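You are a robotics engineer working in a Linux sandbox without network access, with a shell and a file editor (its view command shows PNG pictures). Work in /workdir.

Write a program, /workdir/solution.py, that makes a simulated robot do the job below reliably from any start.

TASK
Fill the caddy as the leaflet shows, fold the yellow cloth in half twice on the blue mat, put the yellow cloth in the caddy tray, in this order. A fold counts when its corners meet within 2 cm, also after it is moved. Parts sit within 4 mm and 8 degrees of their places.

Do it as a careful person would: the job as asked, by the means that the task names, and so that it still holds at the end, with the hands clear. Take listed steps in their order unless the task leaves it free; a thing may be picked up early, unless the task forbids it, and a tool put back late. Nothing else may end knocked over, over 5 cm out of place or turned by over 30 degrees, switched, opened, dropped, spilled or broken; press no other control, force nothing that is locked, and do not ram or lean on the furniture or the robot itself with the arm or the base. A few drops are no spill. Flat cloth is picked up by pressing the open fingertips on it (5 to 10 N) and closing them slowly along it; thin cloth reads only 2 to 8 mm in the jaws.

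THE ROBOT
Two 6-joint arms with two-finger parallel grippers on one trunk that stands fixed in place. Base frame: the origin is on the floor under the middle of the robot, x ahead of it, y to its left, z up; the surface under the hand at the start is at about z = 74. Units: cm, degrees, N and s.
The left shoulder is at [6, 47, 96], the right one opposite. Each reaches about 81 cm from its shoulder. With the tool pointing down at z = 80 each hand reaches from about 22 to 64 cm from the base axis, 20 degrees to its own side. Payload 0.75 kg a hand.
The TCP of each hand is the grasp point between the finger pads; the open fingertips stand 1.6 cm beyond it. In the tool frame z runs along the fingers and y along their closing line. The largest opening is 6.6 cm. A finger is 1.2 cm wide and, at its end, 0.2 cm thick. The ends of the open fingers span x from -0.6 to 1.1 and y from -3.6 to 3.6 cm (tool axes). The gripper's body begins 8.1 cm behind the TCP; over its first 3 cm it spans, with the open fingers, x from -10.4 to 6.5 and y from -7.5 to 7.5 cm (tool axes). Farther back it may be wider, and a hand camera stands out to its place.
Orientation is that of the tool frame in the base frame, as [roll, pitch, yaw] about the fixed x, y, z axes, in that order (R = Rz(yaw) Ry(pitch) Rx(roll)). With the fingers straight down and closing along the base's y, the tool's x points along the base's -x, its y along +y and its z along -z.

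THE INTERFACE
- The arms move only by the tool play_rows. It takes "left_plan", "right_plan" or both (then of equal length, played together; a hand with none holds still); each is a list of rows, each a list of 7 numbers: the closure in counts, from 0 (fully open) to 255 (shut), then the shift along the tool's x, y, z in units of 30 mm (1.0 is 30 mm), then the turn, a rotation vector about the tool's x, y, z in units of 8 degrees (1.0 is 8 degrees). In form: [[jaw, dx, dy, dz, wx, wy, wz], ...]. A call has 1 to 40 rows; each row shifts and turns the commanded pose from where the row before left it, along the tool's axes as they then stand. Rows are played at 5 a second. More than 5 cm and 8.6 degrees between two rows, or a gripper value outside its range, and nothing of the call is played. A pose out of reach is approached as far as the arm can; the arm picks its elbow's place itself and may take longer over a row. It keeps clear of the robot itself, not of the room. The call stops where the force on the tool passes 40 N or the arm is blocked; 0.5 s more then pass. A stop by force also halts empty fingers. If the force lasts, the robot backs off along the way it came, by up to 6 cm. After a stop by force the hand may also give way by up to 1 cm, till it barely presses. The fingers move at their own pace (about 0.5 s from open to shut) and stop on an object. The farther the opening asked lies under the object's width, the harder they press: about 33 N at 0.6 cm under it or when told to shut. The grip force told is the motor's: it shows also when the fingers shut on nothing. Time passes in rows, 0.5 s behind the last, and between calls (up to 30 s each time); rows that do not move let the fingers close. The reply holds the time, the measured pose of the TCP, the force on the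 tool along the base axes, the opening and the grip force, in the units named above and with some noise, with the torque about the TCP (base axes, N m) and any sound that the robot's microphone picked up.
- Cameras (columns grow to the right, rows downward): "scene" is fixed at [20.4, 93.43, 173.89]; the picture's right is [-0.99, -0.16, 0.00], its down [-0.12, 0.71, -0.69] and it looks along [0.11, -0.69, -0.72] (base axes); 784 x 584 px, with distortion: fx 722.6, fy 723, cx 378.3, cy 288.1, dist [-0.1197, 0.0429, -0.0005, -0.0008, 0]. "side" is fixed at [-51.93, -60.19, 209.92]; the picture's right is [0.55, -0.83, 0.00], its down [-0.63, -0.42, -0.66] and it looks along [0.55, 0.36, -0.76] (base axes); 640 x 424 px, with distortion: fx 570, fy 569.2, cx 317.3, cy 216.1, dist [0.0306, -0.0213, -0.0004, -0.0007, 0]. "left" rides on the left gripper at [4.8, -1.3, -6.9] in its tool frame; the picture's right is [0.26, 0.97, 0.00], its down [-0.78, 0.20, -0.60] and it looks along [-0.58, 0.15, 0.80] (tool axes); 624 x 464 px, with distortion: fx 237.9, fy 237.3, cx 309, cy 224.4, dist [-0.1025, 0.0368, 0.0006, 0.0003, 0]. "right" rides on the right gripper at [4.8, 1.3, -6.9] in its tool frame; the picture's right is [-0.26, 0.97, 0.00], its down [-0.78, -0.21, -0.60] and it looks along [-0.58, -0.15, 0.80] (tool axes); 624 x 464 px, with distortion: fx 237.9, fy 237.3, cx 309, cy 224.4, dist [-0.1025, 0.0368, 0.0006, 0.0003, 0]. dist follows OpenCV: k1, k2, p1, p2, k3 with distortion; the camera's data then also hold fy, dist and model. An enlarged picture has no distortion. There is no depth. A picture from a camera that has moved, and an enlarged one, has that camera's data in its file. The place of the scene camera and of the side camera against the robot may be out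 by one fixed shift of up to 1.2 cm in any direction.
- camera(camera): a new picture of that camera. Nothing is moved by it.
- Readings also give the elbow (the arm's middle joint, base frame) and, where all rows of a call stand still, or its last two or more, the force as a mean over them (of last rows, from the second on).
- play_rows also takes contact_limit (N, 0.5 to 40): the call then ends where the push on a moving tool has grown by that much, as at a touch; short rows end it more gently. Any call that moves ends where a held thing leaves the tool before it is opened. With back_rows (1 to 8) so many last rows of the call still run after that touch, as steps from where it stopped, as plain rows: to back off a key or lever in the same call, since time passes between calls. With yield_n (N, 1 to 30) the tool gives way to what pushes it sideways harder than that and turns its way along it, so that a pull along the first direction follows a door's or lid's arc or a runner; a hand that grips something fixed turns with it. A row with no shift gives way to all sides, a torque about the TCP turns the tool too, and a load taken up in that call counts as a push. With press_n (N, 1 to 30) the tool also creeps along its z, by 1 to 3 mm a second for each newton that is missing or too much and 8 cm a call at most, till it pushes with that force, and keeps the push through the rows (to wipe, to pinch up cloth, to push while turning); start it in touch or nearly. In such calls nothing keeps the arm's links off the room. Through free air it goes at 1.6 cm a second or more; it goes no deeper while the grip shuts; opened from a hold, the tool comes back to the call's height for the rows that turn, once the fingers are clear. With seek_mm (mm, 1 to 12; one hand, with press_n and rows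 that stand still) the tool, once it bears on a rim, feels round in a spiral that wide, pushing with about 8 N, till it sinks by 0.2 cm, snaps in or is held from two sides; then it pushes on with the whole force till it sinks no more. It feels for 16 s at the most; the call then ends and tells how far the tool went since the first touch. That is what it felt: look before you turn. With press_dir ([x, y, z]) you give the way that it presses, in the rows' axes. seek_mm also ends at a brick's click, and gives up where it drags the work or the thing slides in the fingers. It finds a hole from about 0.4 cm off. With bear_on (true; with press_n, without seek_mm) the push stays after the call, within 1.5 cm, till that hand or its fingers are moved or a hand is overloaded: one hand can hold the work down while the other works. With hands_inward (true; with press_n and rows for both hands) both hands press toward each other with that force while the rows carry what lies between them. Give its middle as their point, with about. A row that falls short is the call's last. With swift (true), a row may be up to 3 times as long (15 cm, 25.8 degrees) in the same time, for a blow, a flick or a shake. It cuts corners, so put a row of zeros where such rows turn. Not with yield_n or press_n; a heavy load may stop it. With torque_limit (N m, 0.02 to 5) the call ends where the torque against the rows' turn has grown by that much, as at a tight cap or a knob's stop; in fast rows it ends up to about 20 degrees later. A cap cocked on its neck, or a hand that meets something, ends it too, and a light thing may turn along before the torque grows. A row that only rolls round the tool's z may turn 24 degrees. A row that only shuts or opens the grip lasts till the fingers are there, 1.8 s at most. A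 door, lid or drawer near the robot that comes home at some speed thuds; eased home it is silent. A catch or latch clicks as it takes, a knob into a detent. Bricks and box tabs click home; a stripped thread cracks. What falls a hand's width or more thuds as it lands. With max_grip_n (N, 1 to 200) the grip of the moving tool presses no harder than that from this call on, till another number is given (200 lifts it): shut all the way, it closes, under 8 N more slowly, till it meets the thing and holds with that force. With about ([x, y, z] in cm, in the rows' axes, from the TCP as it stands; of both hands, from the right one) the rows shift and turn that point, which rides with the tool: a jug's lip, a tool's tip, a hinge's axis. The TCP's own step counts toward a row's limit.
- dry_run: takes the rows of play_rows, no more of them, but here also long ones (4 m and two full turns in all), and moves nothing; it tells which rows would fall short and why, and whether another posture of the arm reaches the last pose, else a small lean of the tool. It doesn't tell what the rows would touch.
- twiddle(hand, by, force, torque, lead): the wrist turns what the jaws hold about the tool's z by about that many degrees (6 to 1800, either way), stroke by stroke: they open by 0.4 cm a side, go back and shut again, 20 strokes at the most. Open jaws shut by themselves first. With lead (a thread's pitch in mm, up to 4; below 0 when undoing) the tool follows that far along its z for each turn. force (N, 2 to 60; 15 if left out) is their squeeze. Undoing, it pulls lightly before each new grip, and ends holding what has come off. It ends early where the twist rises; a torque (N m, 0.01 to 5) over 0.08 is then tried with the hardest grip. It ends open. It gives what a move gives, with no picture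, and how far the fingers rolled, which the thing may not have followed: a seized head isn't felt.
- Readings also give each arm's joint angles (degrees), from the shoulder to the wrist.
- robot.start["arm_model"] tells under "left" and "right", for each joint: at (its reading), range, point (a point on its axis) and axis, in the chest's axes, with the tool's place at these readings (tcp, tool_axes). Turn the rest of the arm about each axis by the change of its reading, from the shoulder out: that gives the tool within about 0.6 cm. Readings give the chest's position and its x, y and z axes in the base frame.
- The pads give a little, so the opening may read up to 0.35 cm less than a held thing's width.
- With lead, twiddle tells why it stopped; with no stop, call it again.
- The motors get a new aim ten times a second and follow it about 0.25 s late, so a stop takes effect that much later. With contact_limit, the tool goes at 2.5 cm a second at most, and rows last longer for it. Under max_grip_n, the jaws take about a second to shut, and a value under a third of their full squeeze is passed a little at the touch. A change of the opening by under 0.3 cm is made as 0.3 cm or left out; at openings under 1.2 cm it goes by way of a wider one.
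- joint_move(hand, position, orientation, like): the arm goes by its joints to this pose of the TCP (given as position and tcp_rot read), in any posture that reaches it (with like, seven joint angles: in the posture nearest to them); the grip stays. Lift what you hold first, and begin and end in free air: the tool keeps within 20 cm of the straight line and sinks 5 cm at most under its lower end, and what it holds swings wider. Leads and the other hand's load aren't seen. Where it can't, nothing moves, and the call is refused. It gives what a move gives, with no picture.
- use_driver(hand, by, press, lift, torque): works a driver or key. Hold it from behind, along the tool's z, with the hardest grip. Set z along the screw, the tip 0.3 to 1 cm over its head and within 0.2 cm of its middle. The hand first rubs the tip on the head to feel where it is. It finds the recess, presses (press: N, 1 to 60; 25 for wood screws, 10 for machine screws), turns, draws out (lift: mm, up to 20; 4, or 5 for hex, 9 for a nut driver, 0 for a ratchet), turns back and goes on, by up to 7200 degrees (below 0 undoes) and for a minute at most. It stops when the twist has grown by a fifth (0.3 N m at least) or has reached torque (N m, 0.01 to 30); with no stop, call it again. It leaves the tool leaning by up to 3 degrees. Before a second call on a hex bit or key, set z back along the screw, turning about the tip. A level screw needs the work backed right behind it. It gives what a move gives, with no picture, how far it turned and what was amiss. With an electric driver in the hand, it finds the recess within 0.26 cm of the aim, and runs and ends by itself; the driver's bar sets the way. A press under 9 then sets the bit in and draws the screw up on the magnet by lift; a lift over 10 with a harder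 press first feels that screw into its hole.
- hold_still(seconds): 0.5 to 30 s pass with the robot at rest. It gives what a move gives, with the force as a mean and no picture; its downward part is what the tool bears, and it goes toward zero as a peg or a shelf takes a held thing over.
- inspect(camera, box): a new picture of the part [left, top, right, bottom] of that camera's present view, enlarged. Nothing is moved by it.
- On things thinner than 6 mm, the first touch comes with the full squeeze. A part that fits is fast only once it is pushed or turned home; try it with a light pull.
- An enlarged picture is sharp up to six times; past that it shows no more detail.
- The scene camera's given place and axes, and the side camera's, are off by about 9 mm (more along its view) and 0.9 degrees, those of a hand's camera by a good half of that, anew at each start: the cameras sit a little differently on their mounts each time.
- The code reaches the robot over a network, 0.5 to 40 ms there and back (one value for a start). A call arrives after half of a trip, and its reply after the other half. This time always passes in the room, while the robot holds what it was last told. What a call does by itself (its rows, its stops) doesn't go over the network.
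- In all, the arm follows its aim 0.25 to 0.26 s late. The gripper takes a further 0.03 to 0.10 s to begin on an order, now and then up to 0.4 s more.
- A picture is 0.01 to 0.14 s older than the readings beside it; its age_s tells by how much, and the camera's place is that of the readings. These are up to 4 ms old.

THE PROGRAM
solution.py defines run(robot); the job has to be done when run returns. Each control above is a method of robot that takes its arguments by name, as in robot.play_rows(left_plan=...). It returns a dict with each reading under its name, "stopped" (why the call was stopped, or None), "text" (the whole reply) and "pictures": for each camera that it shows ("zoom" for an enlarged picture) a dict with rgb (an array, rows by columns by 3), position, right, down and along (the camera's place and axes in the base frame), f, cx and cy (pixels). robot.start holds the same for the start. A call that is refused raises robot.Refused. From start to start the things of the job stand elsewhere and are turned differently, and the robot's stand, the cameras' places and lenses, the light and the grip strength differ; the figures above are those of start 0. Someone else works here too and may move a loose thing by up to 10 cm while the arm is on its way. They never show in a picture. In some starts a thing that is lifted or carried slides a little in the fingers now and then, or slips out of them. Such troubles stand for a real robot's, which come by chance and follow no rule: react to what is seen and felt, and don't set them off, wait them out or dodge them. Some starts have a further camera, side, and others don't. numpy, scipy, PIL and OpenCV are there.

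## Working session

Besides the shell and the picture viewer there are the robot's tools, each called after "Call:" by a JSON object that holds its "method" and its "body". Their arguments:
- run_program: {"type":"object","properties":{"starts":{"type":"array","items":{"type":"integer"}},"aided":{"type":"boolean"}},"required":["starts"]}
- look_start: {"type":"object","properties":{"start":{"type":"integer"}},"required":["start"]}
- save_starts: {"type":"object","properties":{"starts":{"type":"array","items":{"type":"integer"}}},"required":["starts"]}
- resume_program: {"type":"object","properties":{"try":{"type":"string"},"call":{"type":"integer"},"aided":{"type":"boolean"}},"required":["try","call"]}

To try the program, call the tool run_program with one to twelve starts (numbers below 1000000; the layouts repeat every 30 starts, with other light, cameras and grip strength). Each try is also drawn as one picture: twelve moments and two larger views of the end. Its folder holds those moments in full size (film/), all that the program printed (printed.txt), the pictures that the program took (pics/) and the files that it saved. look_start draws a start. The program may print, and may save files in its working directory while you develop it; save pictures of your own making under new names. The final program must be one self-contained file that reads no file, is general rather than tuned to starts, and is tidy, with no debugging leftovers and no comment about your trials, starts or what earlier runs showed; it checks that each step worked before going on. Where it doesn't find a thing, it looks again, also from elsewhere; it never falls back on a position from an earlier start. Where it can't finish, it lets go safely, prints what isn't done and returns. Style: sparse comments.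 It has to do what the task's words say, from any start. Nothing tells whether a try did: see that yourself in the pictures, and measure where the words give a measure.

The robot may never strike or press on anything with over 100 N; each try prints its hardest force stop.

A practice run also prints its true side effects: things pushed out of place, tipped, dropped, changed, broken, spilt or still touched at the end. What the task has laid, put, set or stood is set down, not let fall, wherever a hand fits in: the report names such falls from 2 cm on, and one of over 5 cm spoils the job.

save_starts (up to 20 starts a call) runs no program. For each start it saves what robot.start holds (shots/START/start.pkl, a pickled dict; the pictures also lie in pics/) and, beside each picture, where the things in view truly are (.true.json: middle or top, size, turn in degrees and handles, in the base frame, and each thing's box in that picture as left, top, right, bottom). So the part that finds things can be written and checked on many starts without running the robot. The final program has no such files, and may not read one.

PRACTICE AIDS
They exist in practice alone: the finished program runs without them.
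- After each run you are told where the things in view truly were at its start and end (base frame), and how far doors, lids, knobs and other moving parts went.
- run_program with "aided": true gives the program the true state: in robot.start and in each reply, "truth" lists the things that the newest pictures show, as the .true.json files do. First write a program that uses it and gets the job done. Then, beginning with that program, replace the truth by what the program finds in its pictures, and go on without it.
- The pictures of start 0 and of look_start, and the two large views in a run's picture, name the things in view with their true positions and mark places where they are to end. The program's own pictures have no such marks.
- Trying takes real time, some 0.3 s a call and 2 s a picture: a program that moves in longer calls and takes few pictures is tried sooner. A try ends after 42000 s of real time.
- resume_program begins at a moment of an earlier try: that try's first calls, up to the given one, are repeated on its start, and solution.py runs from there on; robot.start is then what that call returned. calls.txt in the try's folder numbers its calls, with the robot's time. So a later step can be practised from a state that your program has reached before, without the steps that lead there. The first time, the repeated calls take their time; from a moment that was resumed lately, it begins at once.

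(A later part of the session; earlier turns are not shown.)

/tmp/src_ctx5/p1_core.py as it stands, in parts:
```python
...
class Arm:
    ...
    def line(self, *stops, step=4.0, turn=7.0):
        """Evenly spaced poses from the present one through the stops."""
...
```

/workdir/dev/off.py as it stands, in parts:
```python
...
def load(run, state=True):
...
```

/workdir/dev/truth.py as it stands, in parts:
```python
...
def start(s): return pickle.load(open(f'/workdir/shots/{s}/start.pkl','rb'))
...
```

```bash
cd /workdir; sed -n 268,292p src/p7_fold.py; cat src/p6_cloth.py
```

```text
        mark('paged', left)  # dev

    def spread(self, hang):
        """Hang the cloth from both hands and draw it away over the mat, so that its free corners lie near."""
        span = min(norm(fingertips(self.left) - fingertips(self.right)) - 1, CLOTH - 5.5)
        sweep({arm: [dangling(arm, at_height(fingertips(arm), 91), arm.pose[5])] for arm in (self.left, self.right)},
              4, wait=0)
        self.carry(span - 1, (8, hang + 5))
        self.straighten(span, hang - 7)
        self.carry(span, (-4, hang + 5))
        mark('hung')  # dev
        self.carry(span, (-3, hang + 2), (4, hang - 2), (12, hang - 9), (hang - 5, 7), (hang, 2))
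        release(self.left, self.right, way=3 * self.ahead)

    def turn_over(self, outline):
        """Pinch up the near edge and spread the cloth anew. What was tucked under then lies on top."""
        spots = {}
        for arm, corner, tip in zip((self.right, self.left), outline.corners[[0, 3]], outline.tips[[0, 3]]):
            corner = tip + min(norm(corner - tip), 1.5) * unit(corner - tip)
            spots[arm] = placed(np.r_[corner, outline.yaw], [P['hem'], -P['side'] * arm.side])
        tools = self.pinch_pair({arm: (spot, [outline.yaw - 90 * arm.side]) for arm, spot in spots.items()})
        self.approach(tools)
        pinch(tools, (P['open'], 5))
        self.spread(CLOTH - P['hem'] - 1.8)



# ---------------------------------------------------------------- seeing and holding cloth

CLOTH = 29.5
CREASE = CLOTH / 2
CORNERS = CLOTH * np.array([(0, 0), (1, 0), (1, 1), (0, 1)])
TIP = 1.6

Corner = namedtuple("Corner", "point inward blunt")
# Its corners go round from the near right by the far right; tips are the rim's nearest points to them.
Outline = namedtuple("Outline", "corners tips sides yaw")


class Patch:
    """The cloth as it lies on the table, seen from above."""

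    CELL = 0.15

    def __init__(self, views, near, level=MAT_TOP + 0.3, grounds=("blue", "wood")):
        spots = grid(near, 45, self.CELL)
        yellow, ground = np.zeros((2,) + spots.shape[:2], bool)
        for view in views:
            pixels = view.project(at_height(spots, level))
            yellow |= sample(view.mask("yellow"), pixels) > 0.5
            ground |= sample(sum(map(view.mask, grounds)) > 0, pixels) > 0.5
        ground = cv2.morphologyEx(np.uint8(ground), cv2.MORPH_OPEN, disc(2)) > 0
        mask = ndimage.binary_fill_holes(largest(cv2.morphologyEx(np.uint8(yellow & ~ground), cv2.MORPH_CLOSE, disc(2))))
        self.points, self.area = spots[mask], mask.sum() * self.CELL ** 2
        if self.area < 15:
            raise Trouble("the cloth is not in view")
        columns, rows = cv2.findContours(np.uint8(mask), cv2.RETR_EXTERNAL, cv2.CHAIN_APPROX_NONE)[0][0][:, 0].T
        self.middle, self.rim = self.points.mean(0), spots[rows, columns]
        self.bare = cv2.dilate(np.uint8(ground), disc(5))[rows, columns] > 0
        self.tree = KDTree(self.points)

    def inward(self, point, radius=4):
        return unit(self.points[self.tree.query_ball_point(point, radius)].mean(0) - point)

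    def corner(self, way, near=None, span=np.inf):
        """Where the rim's sides meet. Blunt tells how unlike a square corner it is: 1 is 12 degrees or 0.6 cm amiss."""
        point = self.farthest(way, near, span)
        rim = np.roll(self.rim, -norm(self.rim - point).argmin(), 0) - point
        sides = [side[np.abs(np.maximum.accumulate(norm(side)) - 3.7) < 2] for side in (rim, rim[::-1])]
        if min(map(len, sides)) < 5:
            return Corner(point, -unit(way), np.inf)
        ways = np.array([unit((norm(side) - norm(side).mean()) @ side) for side in sides])
        normals = left_of(ways)
        vertex = np.linalg.lstsq(normals, [side.mean(0) @ n for side, n in zip(sides, normals)], rcond=None)[0]
        blunt = max(abs(np.degrees(np.arcsin(ways[0] @ ways[1]))) / 12, (norm(rim - vertex).min() - 0.2) / 0.6)
        if blunt > 1.5:
            return Corner(point, self.inward(point), blunt)
        return Corner(point + vertex, unit(ways.sum(0)), blunt)

    def farthest(self, way, near=None, span=np.inf):
        rim = self.rim if near is None else self.rim[self.bare & (norm(self.rim - near) < span)]
        if not len(rim):
            raise Trouble("the cloth's corner is not where it was")
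        return rim[rim @ unit(way) > (rim @ unit(way)).max() - 0.1].mean(0)

    def outline(self, yaw):
        """The four straight sides that fit the rim."""
        yaw += wrap(cv2.minAreaRect(np.float32(self.rim))[2] - yaw, 90)
        ends, lines = [self.farthest(heading(yaw + turn)) for turn in (-135, -45, 45, 135, -135)], []
        for start, end in zip(ends, ends[1:]):
            along, aside = local(np.r_[(start + end) / 2, bearing(end - start)], self.rim).T
            side = self.rim[(np.abs(along) < 0.4 * norm(end - start)) & (aside < 4)]
            line = cv2.fitLine(np.float32([start, *side, end]), cv2.DIST_HUBER, 0.3, 0.01, 0.01)[:, 0]
            lines.append(np.cross([*line[2:], 1], [*line[:2], 0]) * np.sign(line[:2] @ (end - start)))
        corners = np.cross(np.roll(lines, 1, 0), lines)
        corners = corners[:, :2] / np.maximum(corners[:, 2:], 0.01)
        return Outline(corners, self.nearest(corners), norm(np.roll(corners, -1, 0) - corners), yaw)

    def square(self, outline):
        """The place of the near right corner if the cloth lay open, with its near edge where it is."""
        def misfit(place):
            x, y = local(place, self.rim[::2]).T
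            off = np.max([-x, x - CLOTH, -y, y - CLOTH], 0)
            return np.maximum(off, 3 * off)

        right, left = outline.corners[[0, 3]]
        yaw = bearing(left - right) - 90
        starts = [np.r_[corner, yaw] for corner in (right, left - CLOTH * unit(left - right))]
        places = [robust_fit(misfit, start, start, (2, 2, 5), 0.2)[0] for start in starts]
        return min(places, key=lambda place: np.minimum(np.abs(misfit(place)), 1).sum())

    def nearest(self, points):
        return self.rim[KDTree(self.rim).query(points)[1]]


def largest(mask):
    labels, _ = ndimage.label(mask)
    return labels == 1 + np.bincount(labels.ravel(), minlength=2)[1:].argmax()


def lowest_corner(views, grip):
    """A point a little above the lowest one of the cloth that hangs from the grip."""
    heights = np.arange(max(grip[2] - 1.45 * CLOTH, RIM + 2), grip[2] - 0.3 * CLOTH, 0.3)
    spots = np.array([at_height(grid(grip, 13, 0.3), z) for z in heights])
    votes, fingers = np.zeros(spots.shape[:3]), np.all([view.mask("dark") for view in views], 0)
    for view in views:
        near = cv2.dilate(cv2.erode(np.uint8(view.mask("yellow")), disc(1)), disc(16))
        yellow = cv2.dilate(cv2.erode(near & view.mask("straw"), disc(1)), disc(3))
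        votes += sample(np.maximum(yellow, 0.6 * fingers), view.project(spots))
    hull = spots[largest(votes > 2.5)]
    if len(hull) < 300:
        raise Trouble("the hanging cloth's lowest corner was not seen")
    tip = np.median(hull[hull[:, 2] < hull[0, 2] + 0.1], 0)
    return tip + 2.0 * unit(hull[norm(hull - tip) < 3.5].mean(0) - tip)


def fingertips(arm):
    return (arm.tool @ [0, 0, TIP, 1])[:3]


def check_hold(*arms):
    for arm in arms:
        if arm.gap < 0.035:
            raise Trouble(f"the {arm.name} hand does not hold the cloth")


def hand_cloud(arm, tool):
    matrix, wrist = pose_frame(tool), backed(tool, arm.HAND)[:3]
    way = at_height(-arm.outward(wrist), 0.5)
    forearm = wrist + block((0, 12), (-3, 3), (-3, 3)) @ [way, at_height(left_of(way), 0), (0, 0, 1)]
    return np.concatenate([hand_points(arm.OPEN) @ matrix[:3, :3].T + matrix[:3, 3], forearm])


def dangling(arm, point, spin, lean=(0, 0)):
    """The pose with the fingertips at this point in the air, leaning farther out only where it must."""
    out = arm.outward(point)
    most = min(48 + 3 * (point[2] - TABLE), 90) - lean @ out
    for short in range(30):
        for tilt in sorted(np.arange(-40, max(most, 1), 3), key=abs):
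            tool = backed(pose(point[:2] - short * out, point[2], spin, lean + tilt * out), TIP)
            if arm.stretch(tool) < 60 and arm.reaches(tool, 57.5 + norm(tool[3:5]) / 18):
                return tool
    raise Trouble(f"the {arm.name} hand cannot hold the cloth there")


def reachable(arm, tool):
    return dangling(arm, backed(tool, -TIP)[:3], tool[5], tool[3:5])


def tilted(point, spin, tilt):
    """The pose with both fingertips at this point."""
    return backed(pose(point, point[2], spin, tilt * heading(spin)), TIP)


def level(point, way, back=0):
    """The pose with level fingers that point this way, at the point or so far short of it."""
    return backed(pose(point, point[2], way, 90 * heading(way)), back)


def flat_hold(point, way, pitch, splay):
    """A hand's pose on the end of a strip that runs this way, with that end turned up by the pitch."""
    dive = np.interp(pitch, (25, 90, 180), (P['dive'], 0, -P['rear']))
    axes = rot([0, 0, way]) @ rot([0, pitch, 0]) @ rot([0, 0, splay]) @ rot([0, dive, 0])
    return backed(frame_pose(frame(point, axes[:, [1, 2, 0]] * [-1, -1, 1])), TIP)


def sweep(stops, step=3.0, wait=1):
    """Move one or both hands through their stops, keeping time with each other."""
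    legs = {arm: arm.route(poses) for arm, poses in stops.items()}
    counts = row_count(np.diff(list(legs.values()), axis=1), step).max(0)
    paths = {arm: sum(map(arm.leg, poses, poses[1:], counts), []) for arm, poses in legs.items()}
    holders = [arm for arm in paths if arm.opening == 0 and arm.gap > 0.08]
    for _ in range(4):
        stopped = follow(paths, wait=wait)
        if not stopped and all(norm(arm.pose[:3] - path[-1][:3]) < 5 for arm, path in paths.items()):
            return
        check_hold(*holders)
        if "left the tool" not in (stopped or ""):
            mark('short', None, why=stopped, off=[arm.pose - path[-1] for arm, path in paths.items()])  # dev
            break
        done = sum(norm(np.array(path)[:, :3] - arm.pose[:3]) for arm, path in paths.items()).argmin()
        paths = {arm: path[done:] for arm, path in paths.items()}
    raise Trouble("a move was stopped")


def press(plans, force):
    """Play rows with the fingertips of one or both hands pressed down."""
    down = unit(-sum(arm.tool[2, :3] for arm in plans)).tolist()
    reply = next(iter(plans)).robot.play_rows(
        **{f"{arm.name}_plan": rows for arm, rows in plans.items()}, press_n=force, press_dir=down)
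    for arm in plans:
        arm.note(reply)
    if reply["stopped"] and "left the tool" not in reply["stopped"]:
        raise Trouble("a hand was stopped on the cloth")


def stroke(arm, way, opening, count):
    """Rows that take the hand this way along the table while its jaws go to the opening."""
    step, rows = np.r_[at_height(way, 0) @ arm.tool[:3, :3] / 3 / count, 0, 0, 0], []
    for arm.opening in np.linspace(arm.opening, opening, count + 1)[1:]:
        rows.append(arm.row(step))
    return rows + [arm.row()]


def rocking(arm, angle):
    return [arm.row((0, 0, 0, angle / 8, 0, 0)), arm.row()]


def slope(arm):
    """By how many degrees the fingertips are out of level."""
    return np.degrees(-arm.tool[2, 1] / arm.tool[2, 2])


def touch(tools, opening, force):
    for arm in tools:
        arm.opening = opening
    sweep({arm: [shifted(tool, z=1.5)] for arm, tool in tools.items()})
    for arm, tool in tools.items():
        arm.settle(shifted(tool, z=0.6), 0.2, 3, height=0.4)
    press({arm: [arm.row()] * 5 for arm in tools}, force)


def pinch(tools, openings, force=8):
    """Pinch up cloth, from ever wider openings until it holds. A narrow one takes only the top layer."""
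    for opening in openings:
        touch(tools, opening, force)
        mark('pressed', next(iter(tools)), aim=np.array([backed(t, -TIP)[:2] for t in tools.values()]))  # dev
        press({arm: rocking(arm, slope(arm)) + stroke(arm, (0, 0), 0, 6) for arm in tools}, force)
        follow({arm: [shifted(arm.pose, z=z) for z in (0, 0.7, 1.4, 2.2)] for arm in tools}, wait=1)
        mark('pinched', next(iter(tools)), opening=opening, gap=[10 * arm.gap for arm in tools])  # dev
        if all(arm.gap > 0.11 for arm in tools):
            return
    for arm in tools:
        arm.jaws(opening)
    raise Trouble("a hand does not get hold of the cloth")


def release(*arms, way=(0, 0)):
    for arm in arms:
        arm.opening = 2.5
    sweep({arm: [arm.pose] * 2 for arm in arms})
    follow({arm: [reachable(arm, shifted(arm.pose, np.multiply(way, min(z / 4, 1)), z)) for z in (2, 4, 7, 11)]
            for arm in arms})
```

```bash
cd /workdir; cat src/p1_core.py; cat src/p4b_table.py
```

```text
"""Fill the caddy, fold the yellow cloth twice on the mat and lay it in the caddy's tray.

Lengths are in cm and angles in degrees. A tool pose is [x, y, z, lean_x, lean_y, spin]:
the fingers point down, are spun about the vertical and then lean toward (lean_x, lean_y).
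"""
from collections import namedtuple
from contextlib import suppress
from itertools import product

import cv2
import numpy as np
from scipy import ndimage
from scipy.spatial import KDTree
from scipy.spatial.transform import Rotation

TABLE = 74.0
MAT_TOP = TABLE + 0.15
MAT_SIZE = np.array([40.0, 37.0])
MAT_COLOUR = np.float32([74, 104, 135])
CADDY_SIZE = np.array([24.0, 26.8])
WALL_TOP = TABLE + 2.2
RIM = TABLE + 3.0
FLOOR = TABLE + 0.4
TRAY_SIZE = np.array([23.0, 19.8])
WELL_ROW, TRAY_ROW = 10.4, -3.0
STAND_FRONT, STAND_TOP = 17.5, 83.0

# In the leaflet's order. Each is a round body with a cap; well is its place along the caddy's row.
Item = namedtuple("Item", "name colour label width shoulder cap cap_width height well")
ITEMS = (
    Item("air duster", "red", "red", 4.4, 9.6, "red", 1.4, 11.8, -8.6),
    Item("putty pot", "green", "green", 3.8, 5.6, "green", 3.8, 5.6, -3.2),
    Item("screen spray", "teal", "teal", 3.2, 7.8, "white", 1.7, 10.6, 1.6),
    Item("swab tube", "white", "dark", 2.7, 8.1, "white", 2.7, 8.1, 5.9),
    Item("keyboard brush", "orange", "orange", 2.2, 5.4, "dark", 1.8, 7.7, 9.7),
)


class Trouble(Exception):
    """A step did not work."""


# ---------------------------------------------------------------- geometry

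def first(pair):
    return pair[0]


def norm(v):
    return np.linalg.norm(v, axis=-1)


def unit(v):
    return np.asarray(v) / np.maximum(norm(v), 1e-9)[..., None]


def heading(angle):
    return np.stack([np.cos(np.radians(angle)), np.sin(np.radians(angle))], -1)


def bearing(v):
    return np.degrees(np.arctan2(v[..., 1], v[..., 0]))


def left_of(v):
    return np.stack([-v[..., 1], v[..., 0]], -1)


def wrap(angle, period=360):
    return (angle + period / 2) % period - period / 2


def at_height(xy, z):
    xy = np.asarray(xy, float)[..., :2]
    return np.concatenate([xy, np.broadcast_to(np.asarray(z)[..., None], xy[..., :1].shape)], -1)


def placed(place, points):
    """Points of a thing that stands at place = [x, y, yaw], in the base frame."""
    points = np.array(points, float)
    ex = heading(place[2])
    points[..., :2] = place[:2] + points[..., :1] * ex + points[..., 1:2] * left_of(ex)
    return points


def rot(vector):
    return Rotation.from_rotvec(np.radians(vector)).as_matrix()


def frame(position, axes):
    out = np.zeros(np.shape(axes)[:-2] + (4, 4))
    out[..., :3, :3], out[..., :3, 3], out[..., 3, 3] = axes, position, 1
    return out


def pose(xy, z, spin, lean=(0, 0)):
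    return np.array([xy[0], xy[1], z, lean[0], lean[1], spin], float)


def shifted(tool, xy=(0, 0), z=0):
    return tool + [xy[0], xy[1], z, 0, 0, 0]


def raised(tool, z):
    return shifted(tool, z=max(z - tool[2], 0))


def pose_frame(tool):
    return frame(tool[:3], rot([tool[4], -tool[3], 0]) @ rot([0, 0, tool[5]]) @ np.diag([-1, 1, -1]))


def frame_pose(matrix):
    along = matrix[:3, 2]
    lean = unit(along[:2]) * np.degrees(np.arctan2(norm(along[:2]), -along[2]))
    spin = bearing(-rot([-lean[1], lean[0], 0]) @ matrix[:3, 0])
    return np.r_[matrix[:3, 3], lean, spin]


def robust_fit(misfit, start, mean, spread, noise, rounds=6):
    """Gauss-Newton with a Gaussian prior and Cauchy weights. Gives the fit and its covariance."""
    x = np.array(start, float)
    prior = 1 / np.asarray(spread, float) ** 2
    for _ in range(rounds):
        r = misfit(x)
        slope = np.stack([(misfit(x + 1e-3 * e) - r) / 1e-3 for e in np.eye(len(x))], 1)
        step = np.zeros(len(x))
        for _ in range(4):
            left = r + slope @ step
            scale = 2 * max(noise, np.median(np.abs(left)))
            weight = 1 / (1 + (left / scale) ** 2) / noise ** 2
            normal = slope.T @ (weight[:, None] * slope) + np.diag(prior)
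            step = -np.linalg.solve(normal, slope.T @ (weight * r) + prior * (x - mean))
        x += step
        if np.abs(slope @ step).max() < 0.1 * noise:
            break
    return x, np.linalg.inv(normal)


# ---------------------------------------------------------------- arms

class Arm:
    """One arm. Its poses are true ones: the readings corrected by the fitted errors."""

    UPPER, CRANK, FORE, HAND = 30.585, 11.227, 30.0, 19.98
    OPEN = 6.6
    FRICTION = np.array([0.15, 1.0, 0.4, 0.2, 0.25, 0.15])
    LIMITS = np.array([[-172, -100, 4, -172, -102, -172], [172, 69.8, 175, 172, 124, 172]])
    # joint zeros, shift and tilt of the base, shift and turn of the camera
    ERROR_SPREAD = np.array([1, 1, 1, 3, 3, 3, .5, .5, .15, .3, .3, .6, .6, .6, .4, .4, .4])

    def __init__(self, robot, name):
        self.robot, self.name = robot, name
        self.side = 1 if name == "left" else -1
        self.shoulder = np.array([6.0, 47.0 * self.side, 96.0])
        self.error = np.zeros(len(self.ERROR_SPREAD))
        self.balance = np.ones(3, np.float32)
        self.lead = np.zeros(6)
        self.note(robot.start)
        self.opening = self.OPEN if self.grip < 5 else 0.0

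    def note(self, reply):
        def read(key):
            return np.array(reply[f"{self.name}_{key}"], float)
        self.joints = np.delete(read("joint angles"), 2)
        self.joints[[0, 3, 5]] *= -self.side
        self.reading = frame(read("position"),
                             Rotation.from_euler("xyz", read("tcp_rot"), degrees=True).as_matrix())
        self.gap, self.grip, self.force = read("finger_gap"), read("grasp_force"), read("force")

    def chain(self, joints):
        waist, upper, elbow, twist, pitch, roll = np.moveaxis(np.radians(joints), -1, 0)
        bent, fore = upper + np.radians(self.CRANK), upper + elbow
        out = self.UPPER * np.sin(bent) + self.FORE * np.sin(fore)
        up = self.UPPER * np.cos(bent) + self.FORE * np.cos(fore)
        axes = (Rotation.from_euler("ZY", np.stack([waist, fore], -1))
                * Rotation.from_euler("ZYZ", np.stack([twist, pitch, roll], -1))).as_matrix()
        wrist = self.shoulder + np.stack([out * np.cos(waist), out * np.sin(waist), up], -1)
        return frame(wrist + self.HAND * axes[..., 2], axes)

    def base(self, error):
        tilt = rot([error[9], error[10], 0])
        return frame(self.shoulder + error[6:9] - tilt @ self.shoulder, tilt)

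    def corrected(self, joints, reading, error):
        return (self.base(error) @ self.chain(joints + error[:6])
                @ np.linalg.inv(self.chain(joints)) @ reading)

    def camera(self, joints, reading, error):
        return self.corrected(joints, reading, error) @ frame(error[11:14], rot(error[14:]))

    @property
    def tool(self):
        return self.corrected(self.joints, self.reading, self.error)

    @property
    def pose(self):
        return self.unwound(frame_pose(self.tool))

    def outward(self, point):
        return unit(np.asarray(point)[..., :2] - self.shoulder[:2])

    def unwound(self, tool):
        ahead = bearing(self.outward(tool))
        return np.r_[tool[:5], ahead + wrap(tool[5] - ahead)]

    def route(self, stops):
        """The present pose and the stops, with each wide spin going the way round that the wrist allows."""
        poses = np.array([self.pose, *map(self.unwound, stops)])
        poses[:, 5] = np.unwrap(poses[:, 5], discont=320, period=360)
        return poses

    def stretch(self, tool):
        """How far the wrist is from the shoulder in this pose."""
        target = np.linalg.inv(self.base(self.error)) @ pose_frame(tool)
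        return norm(target[:3, 3] - self.HAND * target[:3, 2] - self.shoulder)

    def joints_for(self, tool):
        target = np.linalg.inv(self.base(self.error)) @ pose_frame(tool)
        wrist = target[:3, 3] - self.HAND * target[:3, 2] - self.shoulder
        a, b, c = self.UPPER, self.FORE, min(norm(wrist), self.UPPER + self.FORE - 0.02)
        waist = bearing(wrist)
        upper = np.degrees(np.arctan2(norm(wrist[:2]), wrist[2])
                           - np.arccos((a * a + c * c - b * b) / (2 * a * c))) - self.CRANK
        elbow = np.degrees(np.arccos((c * c - a * a - b * b) / (2 * a * b))) + self.CRANK
        hand = rot([0, -upper - elbow, 0]) @ rot([0, 0, -waist]) @ target[:3, :3]
        twist = bearing(hand[:, 2])
        hand = rot([0, 0, -twist]) @ hand
        pitch, roll = np.degrees(np.arctan2([hand[0, 2], hand[1, 0]], [hand[2, 2], hand[1, 1]]))
        return np.array([waist, upper, elbow, twist, pitch, roll]) - self.error[:6]

    def reaches(self, tool, stretch=59.0):
        joints = self.joints_for(tool)
        return (22 < self.stretch(tool) < stretch and joints[1] < 68.5 and 12 < joints[4] < 120
                and abs(joints[3]) < 140 and abs(joints[5]) < 165)

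    def turning(self, start, end, count):
        """Poses on which each joint turns evenly, so that the wrist never passes through straight."""
        joints = np.linspace(self.joints_for(start), self.joints_for(end), count + 1)[1:] + self.error[:6]
        return [raised(frame_pose(matrix), min(start[2], end[2])) for matrix in self.base(self.error) @ self.chain(joints)]

    def leg(self, start, end, count):
        line = list(np.linspace(start, end, count + 1)[1:])
        return line if min(self.joints_for(tool)[4] for tool in line) > 10 else self.turning(start, end, count)

    def aims(self, path):
        """Joint aims for a path, each running ahead by what the joint's friction holds back."""
        joints = np.unwrap([self.joints_for(tool) for tool in [self.pose, *path]], period=360, axis=0)
        aims = [joints[0] + self.lead]
        for before, after in zip(joints, joints[1:]):
            self.lead = np.clip(self.lead + 3 * (after - before), -self.FRICTION, self.FRICTION)
            aims.append(after + self.lead)
        return np.clip(aims, *self.LIMITS)

    def row(self, step=(0, 0, 0, 0, 0, 0)):
        return [float(np.clip(255 * (1 - self.opening / self.OPEN), 0, 255)), *map(float, step)]

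    def play(self, rows, **options):
        reply = self.robot.play_rows(**{f"{self.name}_plan": rows}, **options)
        self.note(reply)
        return reply

    def move(self, *stops, step=4.0, **options):
        poses, path = self.route(stops), []
        for start, end in zip(poses, poses[1:]):
            path += self.leg(start, end, row_count(end - start, step))
        return follow({self: path}, **options)

    def swing(self, tool, wait=1):
        count = int(np.abs(self.joints_for(tool) - self.joints_for(self.pose)).max() / 8) + 1
        return follow({self: self.turning(self.pose, tool, count)}, wait=wait)

    def untangle(self):
        """Go back to the first posture if the wrist has flipped over."""
        if self.joints[4] < 0 or abs(self.joints[3]) > 150:
            self.play([self.row([*self.tool[2, :3], 0, 0, 0])] * 4)
            home = [list(self.robot.start[f"{self.name}_{key}"]) for key in ("position", "tcp_rot", "joint angles")]
            self.note(self.robot.joint_move(hand=self.name, position=home[0], orientation=home[1], like=home[2]))

    def settle(self, tool, within=0.12, tries=8, point=(0, 0, 0), height=None):
        """Correct until the given point of the tool is where this pose would have it."""
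        for _ in range(tries):
            off = ((self.tool - pose_frame(tool)) @ [*point, 1])[:3]
            if norm(off[:2]) < within and abs(off[2]) < (height or 2 * within):
                return True
            self.move(tool, wait=1)
        return False

    def press(self, rows, force, **options):
        down = [float(part) for part in -self.tool[2, :3]]
        return self.play(rows, press_n=force, press_dir=down, **options)

    def jaws(self, opening, rows=1, wait=2, **options):
        plan = []
        for self.opening in np.linspace(self.opening, opening, rows + 1)[1:]:
            plan.append(self.row())
        return self.play(plan + [self.row()] * wait, **options)


def row_count(ways, step):
    return np.maximum(norm(ways[..., :3]) / step, norm(ways[..., 3:]) / 7).astype(int) + 1


def steps_between(frames):
    local = np.linalg.inv(frames[:-1]) @ frames[1:]
    turns = Rotation.from_matrix(local[:, :3, :3]).as_rotvec(degrees=True)
    return np.c_[local[:, :3, 3] / 3, turns / 8]


def follow(paths, wait=0, **options):
    """Move one or both arms along paths of equal length. Gives why it stopped, or None."""
    aims = {arm: arm.aims(path) for arm, path in paths.items()}
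    steps = np.array([steps_between(arm.chain(aim)) for arm, aim in aims.items()])
    turns = np.abs(np.diff(list(aims.values()), axis=1)).max(-1)
    parts = np.max([norm(steps[..., :3]) / 1.6, norm(steps[..., 3:]), turns / 25], (0, 1)).astype(int) + 1
    plans = {}
    for arm, aim in aims.items():
        fine = [aim[:1]] + [np.linspace(a, b, n + 1)[1:] for a, b, n in zip(aim, aim[1:], parts)]
        rows = [arm.row(step) for step in steps_between(arm.chain(np.concatenate(fine)))]
        plans[f"{arm.name}_plan"] = rows + [arm.row()] * wait
    for row in range(0, parts.sum() + wait, 40):
        reply = arm.robot.play_rows(**{k: rows[row:row + 40] for k, rows in plans.items()}, **options)
        for arm in paths:
            arm.note(reply)
        if reply["stopped"]:
            return reply["stopped"]
    return None



# ---------------------------------------------------------------- room for the hands

def block(*spans):
    ticks = [np.linspace(low, high, int((high - low) / 1.7) + 2) for low, high in spans]
    return np.stack(np.meshgrid(*ticks), -1).reshape(-1, 3)


HAND_BODY = np.concatenate([block((-1.9, 2.4), (-7.5, 7.5), (-9.8, -7)), block((3, 6.7), (-2.4, 2.4), (-9.3, -7)),
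                            block((-3.6, 2.5), (-3, 3), (-22, -10)), block((-10.6, -4), (-2.4, 2.4), (-14, -9.7))])


def hand_points(opening):
    fingers = [(x * min(0.6 + 0.42 * d, 2.8), side * (opening / 2 + y * np.clip(0.55 * d - 0.2, 0.2, 2.5)), 1.6 - d)
               for d in np.arange(0, 8.5, 0.9) for x in (-1, 0, 1) for y in (0, 1) for side in (-1, 1)]
    return np.concatenate([fingers, HAND_BODY])


def backed(tool, distance):
    return np.r_[tool[:3] - distance * pose_frame(tool)[:3, 2], tool[3:]]


def local(place, points):
    return placed(np.array([0, 0, -place[2]]), np.asarray(points)[..., :2] - place[:2])


def outside(place, size, points):
    """How far the points lie outside a rectangle; negative inside it."""
    return (np.abs(local(place, points)) - size / 2).max(-1)


class Table:
    """Where things stand, and how much room they leave a hand."""

    def __init__(self, survey):
        self.left, self.right = survey.arms
        self.mat, self.caddy, self.places = survey.mat, survey.caddy, {}
        for item in ITEMS:
            spots = self.ground(self.caddy, 42)
            sure, place = find_standing(survey.views, item, spots[spots[:, 2] == TABLE])
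            if sure > 0.35:
                self.places[item] = place

    def well(self, item):
        return Place(placed(self.caddy, [item.well, WELL_ROW, FLOOR]), UP)

    def move_caddy(self, caddy):
        seated = [item for item, place in self.places.items() if norm(place.foot - self.well(item).foot) < 0.1]
        self.caddy = caddy
        self.places.update({item: self.well(item) for item in seated})

    def ground(self, near, span):
        """Spots on the table and in the tray."""
        spots = grid(near, span, 0.4).reshape(-1, 2)
        within = outside(self.caddy, CADDY_SIZE, spots) < 0
        free = ~within | (local(self.caddy, spots)[:, 1] < WELL_ROW - 3)
        return at_height(spots, np.where(within, FLOOR, TABLE))[free & (spots[:, 0] > STAND_FRONT) | ~free.any()]

    def room(self, arm, tool, hand, item=None):
        """Least distance from these points of the hand, and from the forearm, to all but the item."""
        matrix = pose_frame(tool)
        wrist = backed(tool, arm.HAND)[:3]
        forearm = wrist - at_height(np.outer(range(0, 25, 3), arm.outward(wrist)), 4)
        points = np.concatenate([hand @ matrix[:3, :3].T + matrix[:3, 3], forearm])
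        xy, z = points[:, :2], points[:, 2]
        back, off = local(self.caddy, xy)[:, 1], outside(self.caddy, CADDY_SIZE, xy)
        top = np.where(norm(points - tool[:3]) > 6, z - TABLE, np.inf)
        stand = np.maximum(xy[:, 0] - STAND_FRONT - 1, z - STAND_TOP - 2)
        leaflet = np.maximum(19 + 0.5 * (z - TABLE) - back, z - 101)
        walls = np.maximum(np.abs(off + 0.25) - 0.25, z - WALL_TOP)
        wells = np.max([off, WELL_ROW - 3 - back, z - RIM], 0) + 0.7
        items = []
        for other, (foot, axis) in self.places.items():
            aside, along = norm(np.cross(points - foot, axis)), (points - foot) @ axis
            items += [np.max([aside - width / 2, along - height, -along], 0) for width, height
                      in ((other.width, other.shoulder), (other.cap_width, other.height)) if other is not item]
        return np.min([top, stand, leaflet, walls, wells, *items])
```

```bash
cd /workdir; cat dev/hook.py dev/cy.py dev/y1.py dev/rs.py; cat /tmp/x.py /tmp/x2.py; cat dev/cc.py dev/ms.py
```

```text
import pickle, time
np.set_printoptions(precision=2, suppress=True, linewidth=200)
LOG = dict(views=[], ev=[]); T0 = time.time(); TRUTH = {}; LAST = {}; NCALL = [0]; NOW = [0]
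def note_(*a):
    with open('log.txt', 'a') as f: print('[%d %.0f %.0f]' % (NCALL[0], NOW[0], time.time() - T0), *a, file=f)
def dump(): pickle.dump(LOG, open('log.pkl', 'wb'))
class Spy:
    def __init__(s, robot):
        s.r = robot; s.start = robot.start; s.Refused = robot.Refused; s.take(robot.start)
        LOG['start'] = {k: v for k, v in robot.start.items() if k != 'pictures'}
    def take(s, r):
        LAST.update({a: b for a, b in r.items() if a.startswith(('left_', 'right_'))})
        NOW[0] = r.get('time', NOW[0]) or 0
        for t in r.get('truth') or []: TRUTH[t['name']] = dict(t, at=NCALL[0])
    def __getattr__(s, k):
        def f(**kw):
            r = getattr(s.r, k)(**kw); NCALL[0] += 1; s.take(r)
            if r.get('stopped'): note_('STOP', k, r['stopped'])
            if k == 'play_rows':
                x = [l for l in r['text'].split('\n') if not l.startswith(('left_', 'right_', 'time', 'chest'))]
                if any(w in ' '.join(x) for w in ('short', 'not ', 'reach', 'limit')): note_('TEXT', ' | '.join(x)[:400])
            for name, pic in (r.get('pictures') or {}).items():
                LOG['views'].append(dict(call=NCALL[0], cam=kw.get('camera'), pic={a: b for a, b in pic.items() if a != 'rgb'},
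                    reply=dict(LAST, truth=r.get('truth'))))
            return r
        return f
def shot(robot, tag, cam='scene'):
    robot.camera(camera=cam); t = TRUTH['yellow cloth']; LOG['views'][-1]['tag'] = tag
    note_('SHOT', tag, t['at'] == NCALL[0], t['own_corners'], t['lies_open'], t['top_z'], {k: v for k, v in t.items() if k not in ('name', 'centre', 'corners', 'top_z', 'own_corners', 'lies_open', 'box', 'at')})
ROBOT = []; LOG['marks'] = []; CYCLE = [0]; P = {}
def mark(tag, arm=None, **kw):
    if arm is not None: look(arm)
    t = TRUTH.get('yellow cloth') or {}
    if arm is not None and t and t['at'] != NCALL[0] or tag in SHOTS: ROBOT[0].camera(camera='scene'); t = TRUTH.get('yellow cloth') or {}
    LOG['views'][-1]['tag'] = '%d %s' % (CYCLE[0], tag)
    LOG['marks'].append(dict(kw, tag=tag, cycle=CYCLE[0], call=NCALL[0], t=NOW[0], view=len(LOG['views']) - 1, P=dict(P), arm=arm and arm.name,
        c=np.array(t.get('own_corners', np.zeros((4, 3)))), open=t.get('lies_open'), top=t.get('top_z'), fresh=t.get('at') == NCALL[0],
        **{a.name: dict(tool=a.tool, gap=float(a.gap), force=a.force) for a in ROBOT[1:]}))
    note_('MARK', tag, *['%.2f' % a.gap for a in ROBOT[1:]], kw)
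SHOTS = set()
def where(item):
    t = TRUTH.get(item.name) or {}
    return np.r_[t.get('centre', [0, 0, 0]), t.get('tilt', 0)]
import traceback
SHOTS = {'hung', 'hung1', 'hung2', 'combed', 'fail', 'short'}
LIMIT = 4200
CHOICES = dict(apex=[2], ridge=[-135], hem=[3.1], side=[2.5], open=[4], lack=[.9], flat=[1.0], deep=[2.2], even=[2.5], blunt=[4], square=[4], crease=[14.6], over=[2.5], splay=[60], splay2=[42], edge=[0.5], under=[2.5], grip=[2.4], dive=[40], rear=[28], short=[3.1], along=[-5.2], lead=[-45], wide=[6], lift=[4.2], iron=[7.4], excess=[1.2], aside=[2.7])
def cycles(F):
    rng = np.random.default_rng(); LOG['state']['bench'] = F.bench; t0 = time.time(); quick = 0
    while time.time() - t0 < LIMIT and quick < 4:
        CYCLE[0] += 1; t1 = NOW[0]
        P.update({k: v[rng.integers(len(v))] for k, v in CHOICES.items()})
        try:
            F.fold_and_store()
        except Trouble as e: mark('fail', None, why=str(e))
        except Exception: mark('fail', None, why=traceback.format_exc()[-400:])
        try:
            if any(m['tag'] == 'stored' for m in LOG['marks'][-2:]): F.take_back()
            F.put_down()
        except Exception as e: mark('fail', None, why='putdown ' + repr(e))
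        for a in (F.left, F.right): a.untangle()
        quick = quick + 1 if NOW[0] - t1 < 40 else 0; dump()
def go(F, L, R): cycles(F)
import traceback
def run(robot):
    robot = Spy(robot); L, R = Arm(robot, 'left'), Arm(robot, 'right'); ROBOT[:] = robot, L, R
    rng = np.random.default_rng(); out = []
    try:
        s = survey_table(robot, L, R); table = Table(s)
        LOG['state'] = dict(L=L.error, R=R.error, mat=s.mat, caddy=s.caddy, bal=(L.balance, R.balance))
        try: Filling(table).fill()
        except Exception as e:
            print(traceback.format_exc()[-300:])
            for a in (L, R): a.jaws(6.6); a.move(raised(a.pose, 95))
        LOG['state']['caddy_end'] = table.caddy; note_('FILLED')
        cycles(Folding(table))
    except Exception: print(traceback.format_exc()[-600:])
    finally: dump(); print('t', NOW[0], round(time.time() - T0))
import traceback
def setup(robot):
    robot, L, R, mat, caddy = restore(robot); ROBOT[:] = robot, L, R
    T = Table.__new__(Table); T.left, T.right, T.mat, T.caddy, T.places = L, R, mat, caddy, {}
    T.places = {i: T.well(i) for i in ITEMS}
    for a in (L, R): a.opening = 0.0 if a.gap < 1 else float(a.gap)
    return Folding(T), L, R
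def run(robot):
    try: go(*setup(robot))
    except Trouble as e: print(e)
    except Exception: print(traceback.format_exc()[-500:])
    finally: dump(); print('t', NOW[0], round(time.time() - T0))
SHOTS |= {'strip','down'}
def go(F, L, R):
    P.update({k:v[0] for k,v in CHOICES.items()})
    F.turn_over(F.find_cloth(F.at(12,14)[:2]).outline(F.yaw))
    F.store(F.second_fold(F.take_end(F.overhang(*F.first_fold(F.smooth_corners()[0])))))
SHOTS |= {'s','pressed','pinched'}
sw=sweep
def go(F, L, R):
    global sweep
    P.update({k:v[0] for k,v in CHOICES.items()})
    def sweep(stops,step=3.0,wait=1):
        if len(stops.get(R,[]))==7:
            for i in (0,2),(2,4),(4,7): sw({R:stops[R][i[0]:i[1]]},step); mark('s',spin=R.pose[5])
        else: sw(stops,step,wait)
    F.store(F.find_square(np.array([40,13,-10.])))
exec(open('/workdir/dev/off.py').read())
# one line per cycle
def spread(c): return norm(c[:,None]-c).max()
for run in sorted(glob.glob('/workdir/runs/'+sys.argv[1]+('' if '_' in sys.argv[1] else '*'))):
    cy=None
    for m in pickle.load(open(run+'/log.pkl','rb'))['marks']:
        t,c=m['tag'],m['c']; s=''
        if t in('spread','turned'): s='%s%.0f/%.1f'%(t[0].upper(),100*m['open'],m['amiss'])
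        if t=='passed': s='pass%.1f'%m['gap'][0]
        if t=='shut': s='shut%.1f'%m['gap']
        if t=='laid': s='b%.1f'%m['blunt']
        if t=='strip': d=np.sort(norm(c[:,None]-c),1)[:,1]; s='STRIP %.1f %.1f(%.1f)'%(d[c[:,1].argmin()],d[c[:,1].argmax()],np.abs(np.subtract(m['sizes'],14.75)).max())
        if t=='square': s='SQ %.1f(%.1f)'%(spread(c),np.abs(m['sides']-14.75).max())
        if t=='stored': s='STORED %.1f(%.1f %.0f)'%(spread(c),m['over'],m['area'])
        if t=='fail': s='<%s>'%m['why'][-28:].strip()
        if s:
            if cy!=m['cycle']: cy=m['cycle']; print('\n%s.%d'%(run.split('start')[-1],cy),end='')
            print('',s,end='')
import sys,re
exec(open('/workdir/dev/off.py').read())
np.set_printoptions(precision=1)
def tips(m,a): return (m[a]['tool']@[0,0,1.6,1])[:3]
def fmt(v): return re.sub(r'\s+',' ',str(np.round(v,1).tolist() if not isinstance(v,(str,type(None))) else v)).replace(', ',',')
STD=('tag','cycle','call','t','view','P','arm','c','open','top','fresh','left','right')
if __name__=='__main__':
  for run in sorted(glob.glob('/workdir/runs/'+sys.argv[1]+('' if '_' in sys.argv[1] else '*'))):
    for m in pickle.load(open(run+'/log.pkl','rb'))['marks']:
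        if re.fullmatch(sys.argv[2].replace(',','|'),m['tag']) and (len(sys.argv)<4 or str(m['cycle']) in sys.argv[3].split(',') or '%s.%d'%(run.split('start')[-1],m['cycle']) in sys.argv[3].split(',')):
            print('%s.%d'%(run.split('start')[-1],m['cycle']),m['tag'],'v%d'%m['view'],*[k+'='+fmt(v) for k,v in m.items() if k not in STD],'c',fmt(m['c']),'L',fmt(tips(m,'left')),'R',fmt(tips(m,'right')))
```

```bash
cd /workdir; cat dev/tg.py dev/vw.py; python3 dev/ms.py 109 square,pressed,pinched,s,stored | sed 's/ L \[.* R/ R/'; python3 dev/ms.py 111 square,pressed,pinched,s,stored | sed 's/ L \[.* R/ R/'; python3 dev/tg.py 109 square,pressed,pinched,s,stored 4
```

```text
import sys
exec(open('/workdir/dev/off.py').read())
# tg.py RUNGLOB tags cols [cycles] [full]: crops round the cloth for tagged views
import re
def crop(im,w):
    h=cv2.cvtColor(cv2.GaussianBlur(im,(0,0),1.5),cv2.COLOR_BGR2HSV)
    m=cv2.morphologyEx(cv2.inRange(h,(20,165,50),(30,255,255)),cv2.MORPH_OPEN,disc(2)); n,lab,st,_=cv2.connectedComponentsWithStats(cv2.dilate(m,disc(8)))
    x,y,bw,bh=st[1+st[1:,4].argmax(),:4] if n>1 and 'full' not in sys.argv else (0,0,im.shape[1],im.shape[0]); b=[x,y,x+bw,y+bh]; r=max(bw,bh,90)*(.5 if 'full' in sys.argv else .56); k=w/2/r
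    return cv2.warpAffine(cv2.GaussianBlur(im,(0,0),max(.3,.4/k)),np.array([[k,0,w/2-k*(b[0]+b[2])/2],[0,k,w/2-k*(b[1]+b[3])/2]]),(w,w),flags=cv2.INTER_CUBIC)
cols=int(sys.argv[3]); w=min(1200//cols,400); ims=[]; tags=[]
for run in sorted(glob.glob('/workdir/runs/'+sys.argv[1]+('' if '_' in sys.argv[1] else '*'))):
    D=load(run.split('/')[-1])
    for m in D['marks']:
        if re.fullmatch(sys.argv[2].replace(',','|'),m['tag']) and (len(sys.argv)<5 or sys.argv[4] in ('all','full') or str(m['cycle']) in sys.argv[4].split(',') or '%s.%d'%(run.split('start')[-1],m['cycle']) in sys.argv[4].split(',')):
            ims.append(crop(marked(D,m["view"]),w)); tags.append('%s.%d %s'%(run.split('start')[-1],m['cycle'],m['tag']))
mont(ims[:48],'/workdir/view/a.png',cols,1,tags); print(len(ims))
exec(open('/workdir/dev/off.py').read())
# vw.py RUN ids cols [mask colour]: views with true cloth corners
D=load(sys.argv[1]+('' if '_' in sys.argv[1] else '*')); ids=[int(i) for i in sys.argv[2].split(',')]; cols=int(sys.argv[3]); ims=[]
for i in ids:
    im=cv2.imread(D['files'][i]); l=D['views'][i]
    if l['cam'] in D['arms']:
        v=D['view'](i)
        if len(sys.argv)>4: cv2.drawContours(im,cv2.findContours(np.uint8(v.mask(sys.argv[4])),cv2.RETR_LIST,cv2.CHAIN_APPROX_NONE)[0],-1,(255,0,255),1)
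        if 'yellow cloth' in v.truth: dots(im,v.project(np.array(v.truth['yellow cloth']['own_corners'])),(0,0,255),3)
    w=1200//cols; ims.append(cv2.resize(im,(w,w*3//4),interpolation=cv2.INTER_AREA))
mont(ims,'/workdir/view/a.png',cols,1,[str(i) for i in ids])
55.0 square v0 sides=[14.8,15.0,14.2,14.6] lack=[0.2,0.1,0.1,0.4] yaw=-10.4 c [[34.1,21.2,74.3],[33.1,18.8,76.0],[33.0,20.9,74.4],[33.3,21.0,74.3]] R [32.2,-28.0,95.6]
55.0 pressed v2 aim=[[42.9,6.3]] c [[34.1,21.2,74.3],[33.1,18.8,76.0],[33.0,20.9,74.4],[33.3,21.0,74.3]] R [43.0,6.3,74.8]
55.0 pinched v4 opening=6 gap=[5.4] c [[34.4,20.2,74.3],[33.1,17.4,76.0],[32.6,19.2,74.3],[33.6,20.1,74.3]] R [42.6,5.9,74.9]
55.0 s v5 spin=86.5 c [[38.8,17.3,74.3],[36.7,14.6,75.7],[36.2,16.3,74.3],[38.0,17.2,74.3]] R [43.5,3.1,80.1]
55.0 s v6 spin=74.9 c [[41.4,8.8,74.3],[38.8,6.6,75.8],[38.4,8.2,74.3],[40.6,8.9,74.3]] R [44.5,-6.7,79.0]
55.0 s v7 spin=69.0 c [[43.0,-3.2,74.5],[40.9,-6.1,76.1],[40.1,-4.2,74.5],[42.2,-3.4,74.6]] R [46.8,-19.8,75.7]
55.0 stored v8 over=-0.6 area=218.7 blunt=1.6 c [[43.0,-3.2,74.5],[40.9,-6.1,76.1],[40.1,-4.1,74.5],[42.2,-3.3,74.7]] R [45.2,-14.0,91.8]
55.0 square v0 sides=[14.8,14.9,14.2,14.6] lack=[0.2,0.1,0.2,0.3] yaw=-10.4 c [[34.1,21.2,74.3],[33.1,18.8,76.0],[33.0,20.9,74.4],[33.3,21.0,74.3]] R [32.2,-28.0,95.5]
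55.0 pressed v2 aim=[[44.7,11.2]] c [[34.3,21.4,74.3],[33.1,19.1,76.0],[32.8,21.0,74.5],[33.5,21.2,74.3]] R [45.0,11.7,74.6]
55.0 pinched v4 opening=4.5 gap=[2.6] c [[35.8,21.1,74.3],[34.8,19.2,76.2],[33.9,21.0,74.4],[35.0,21.1,74.3]] R [44.7,11.1,74.8]
55.0 s v5 spin=192.9 c [[39.3,19.2,74.3],[38.2,17.2,76.1],[37.4,19.5,74.3],[38.6,19.4,74.3]] R [45.1,7.5,78.9]
55.0 s v6 spin=156.6 c [[46.1,10.1,74.3],[43.0,7.3,75.9],[43.9,11.1,74.3],[45.6,10.6,74.4]] R [45.1,-4.3,78.1]
55.0 s v7 spin=139.2 c [[51.5,-5.7,74.5],[47.5,-7.5,76.1],[49.4,-3.9,74.5],[51.1,-5.2,74.7]] R [46.0,-19.4,76.0]
55.0 stored v8 over=1.5 area=224.5 blunt=1.8 c [[51.5,-5.7,74.5],[47.5,-7.3,76.1],[49.3,-3.9,74.6],[51.0,-5.1,74.7]] R [45.2,-14.0,91.9]
7
```

View /workdir/view/a.png

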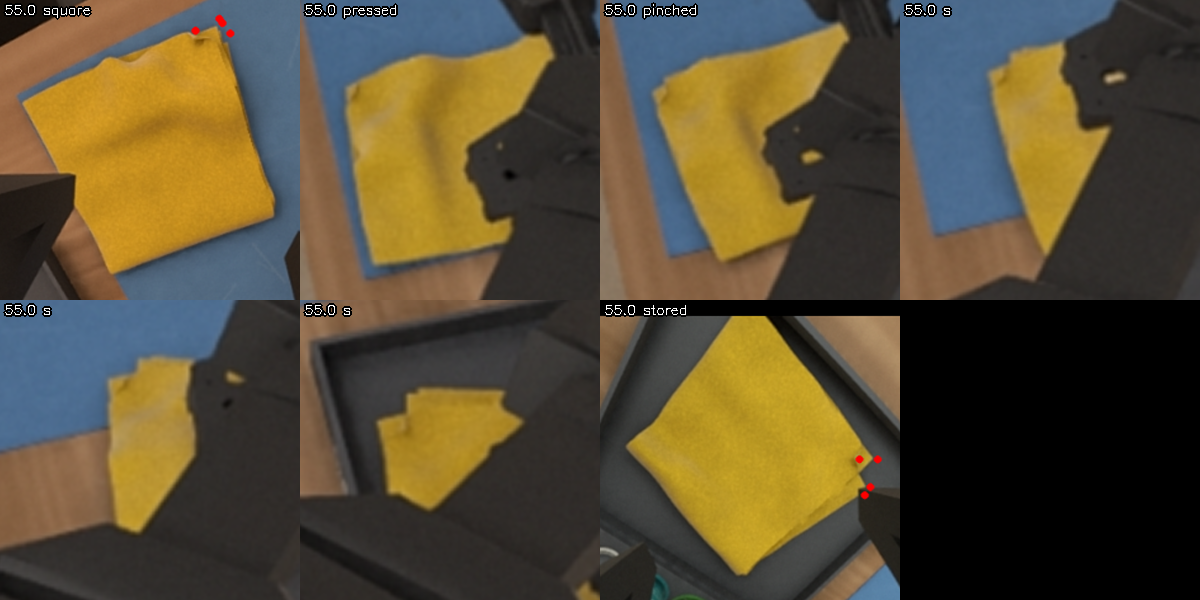

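View /workdir/start0/pics/000_scene.png

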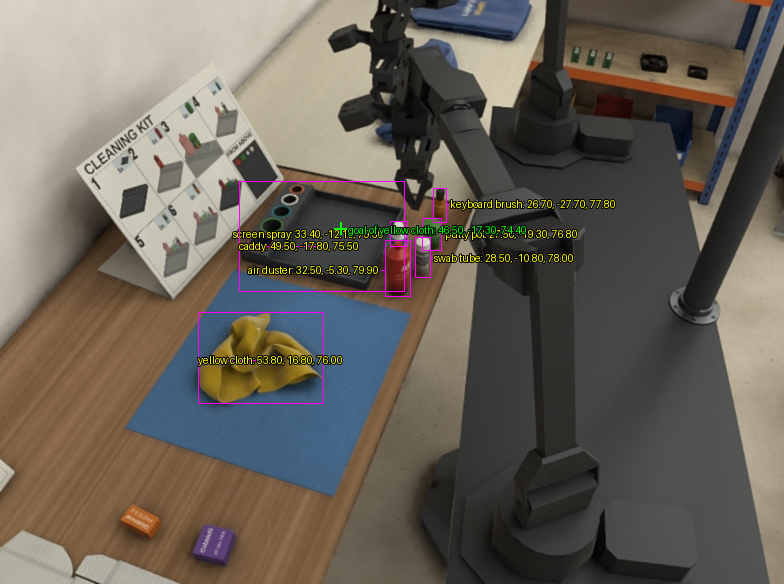

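```bash
cd /workdir; ls shots | head -40 | tr '\n' ' '; cat > /tmp/e.py <<'E'
import pickle,json,glob,numpy as np,cv2
ims=[]
for n in range(30):
    s=pickle.load(open(f'/workdir/shots/{n}/start.pkl','rb')); p=s['pictures']['scene']
    X,Y=np.meshgrid(np.arange(85,5,-.5),np.arange(60,-40,-.5),indexing='ij')
    d=np.stack([X,Y,74+0*X],-1)-p['position']; u,v,w=d@np.array(p['right']),d@np.array(p['down']),d@np.array(p['along'])
    u/=w;v/=w;r=u*u+v*v;k=p.get('dist',[0,0]);g=1+k[0]*r+k[1]*r*r
    im=cv2.remap(np.ascontiguousarray(p['rgb'][...,::-1]),np.float32(p['cx']+p['f']*u*g),np.float32(p['cy']+p['f']*v*g),cv2.INTER_LINEAR)
    cv2.line(im,(0,135),(200,135),(0,0,255),1); cv2.putText(im,str(n),(3,14),0,.5,(255,255,255),1); ims.append(im)
cv2.imwrite('/workdir/view/a.png',np.vstack([np.hstack(ims[i:i+6]) for i in range(0,30,6)]))
E
python3 /tmp/e.py
```

```text
0 1 10 11 12 13 14 15 16 17 18 19 2 20 21 22 23 24 25 26 27 28 29 3 4 5 6 7 8 9 
```

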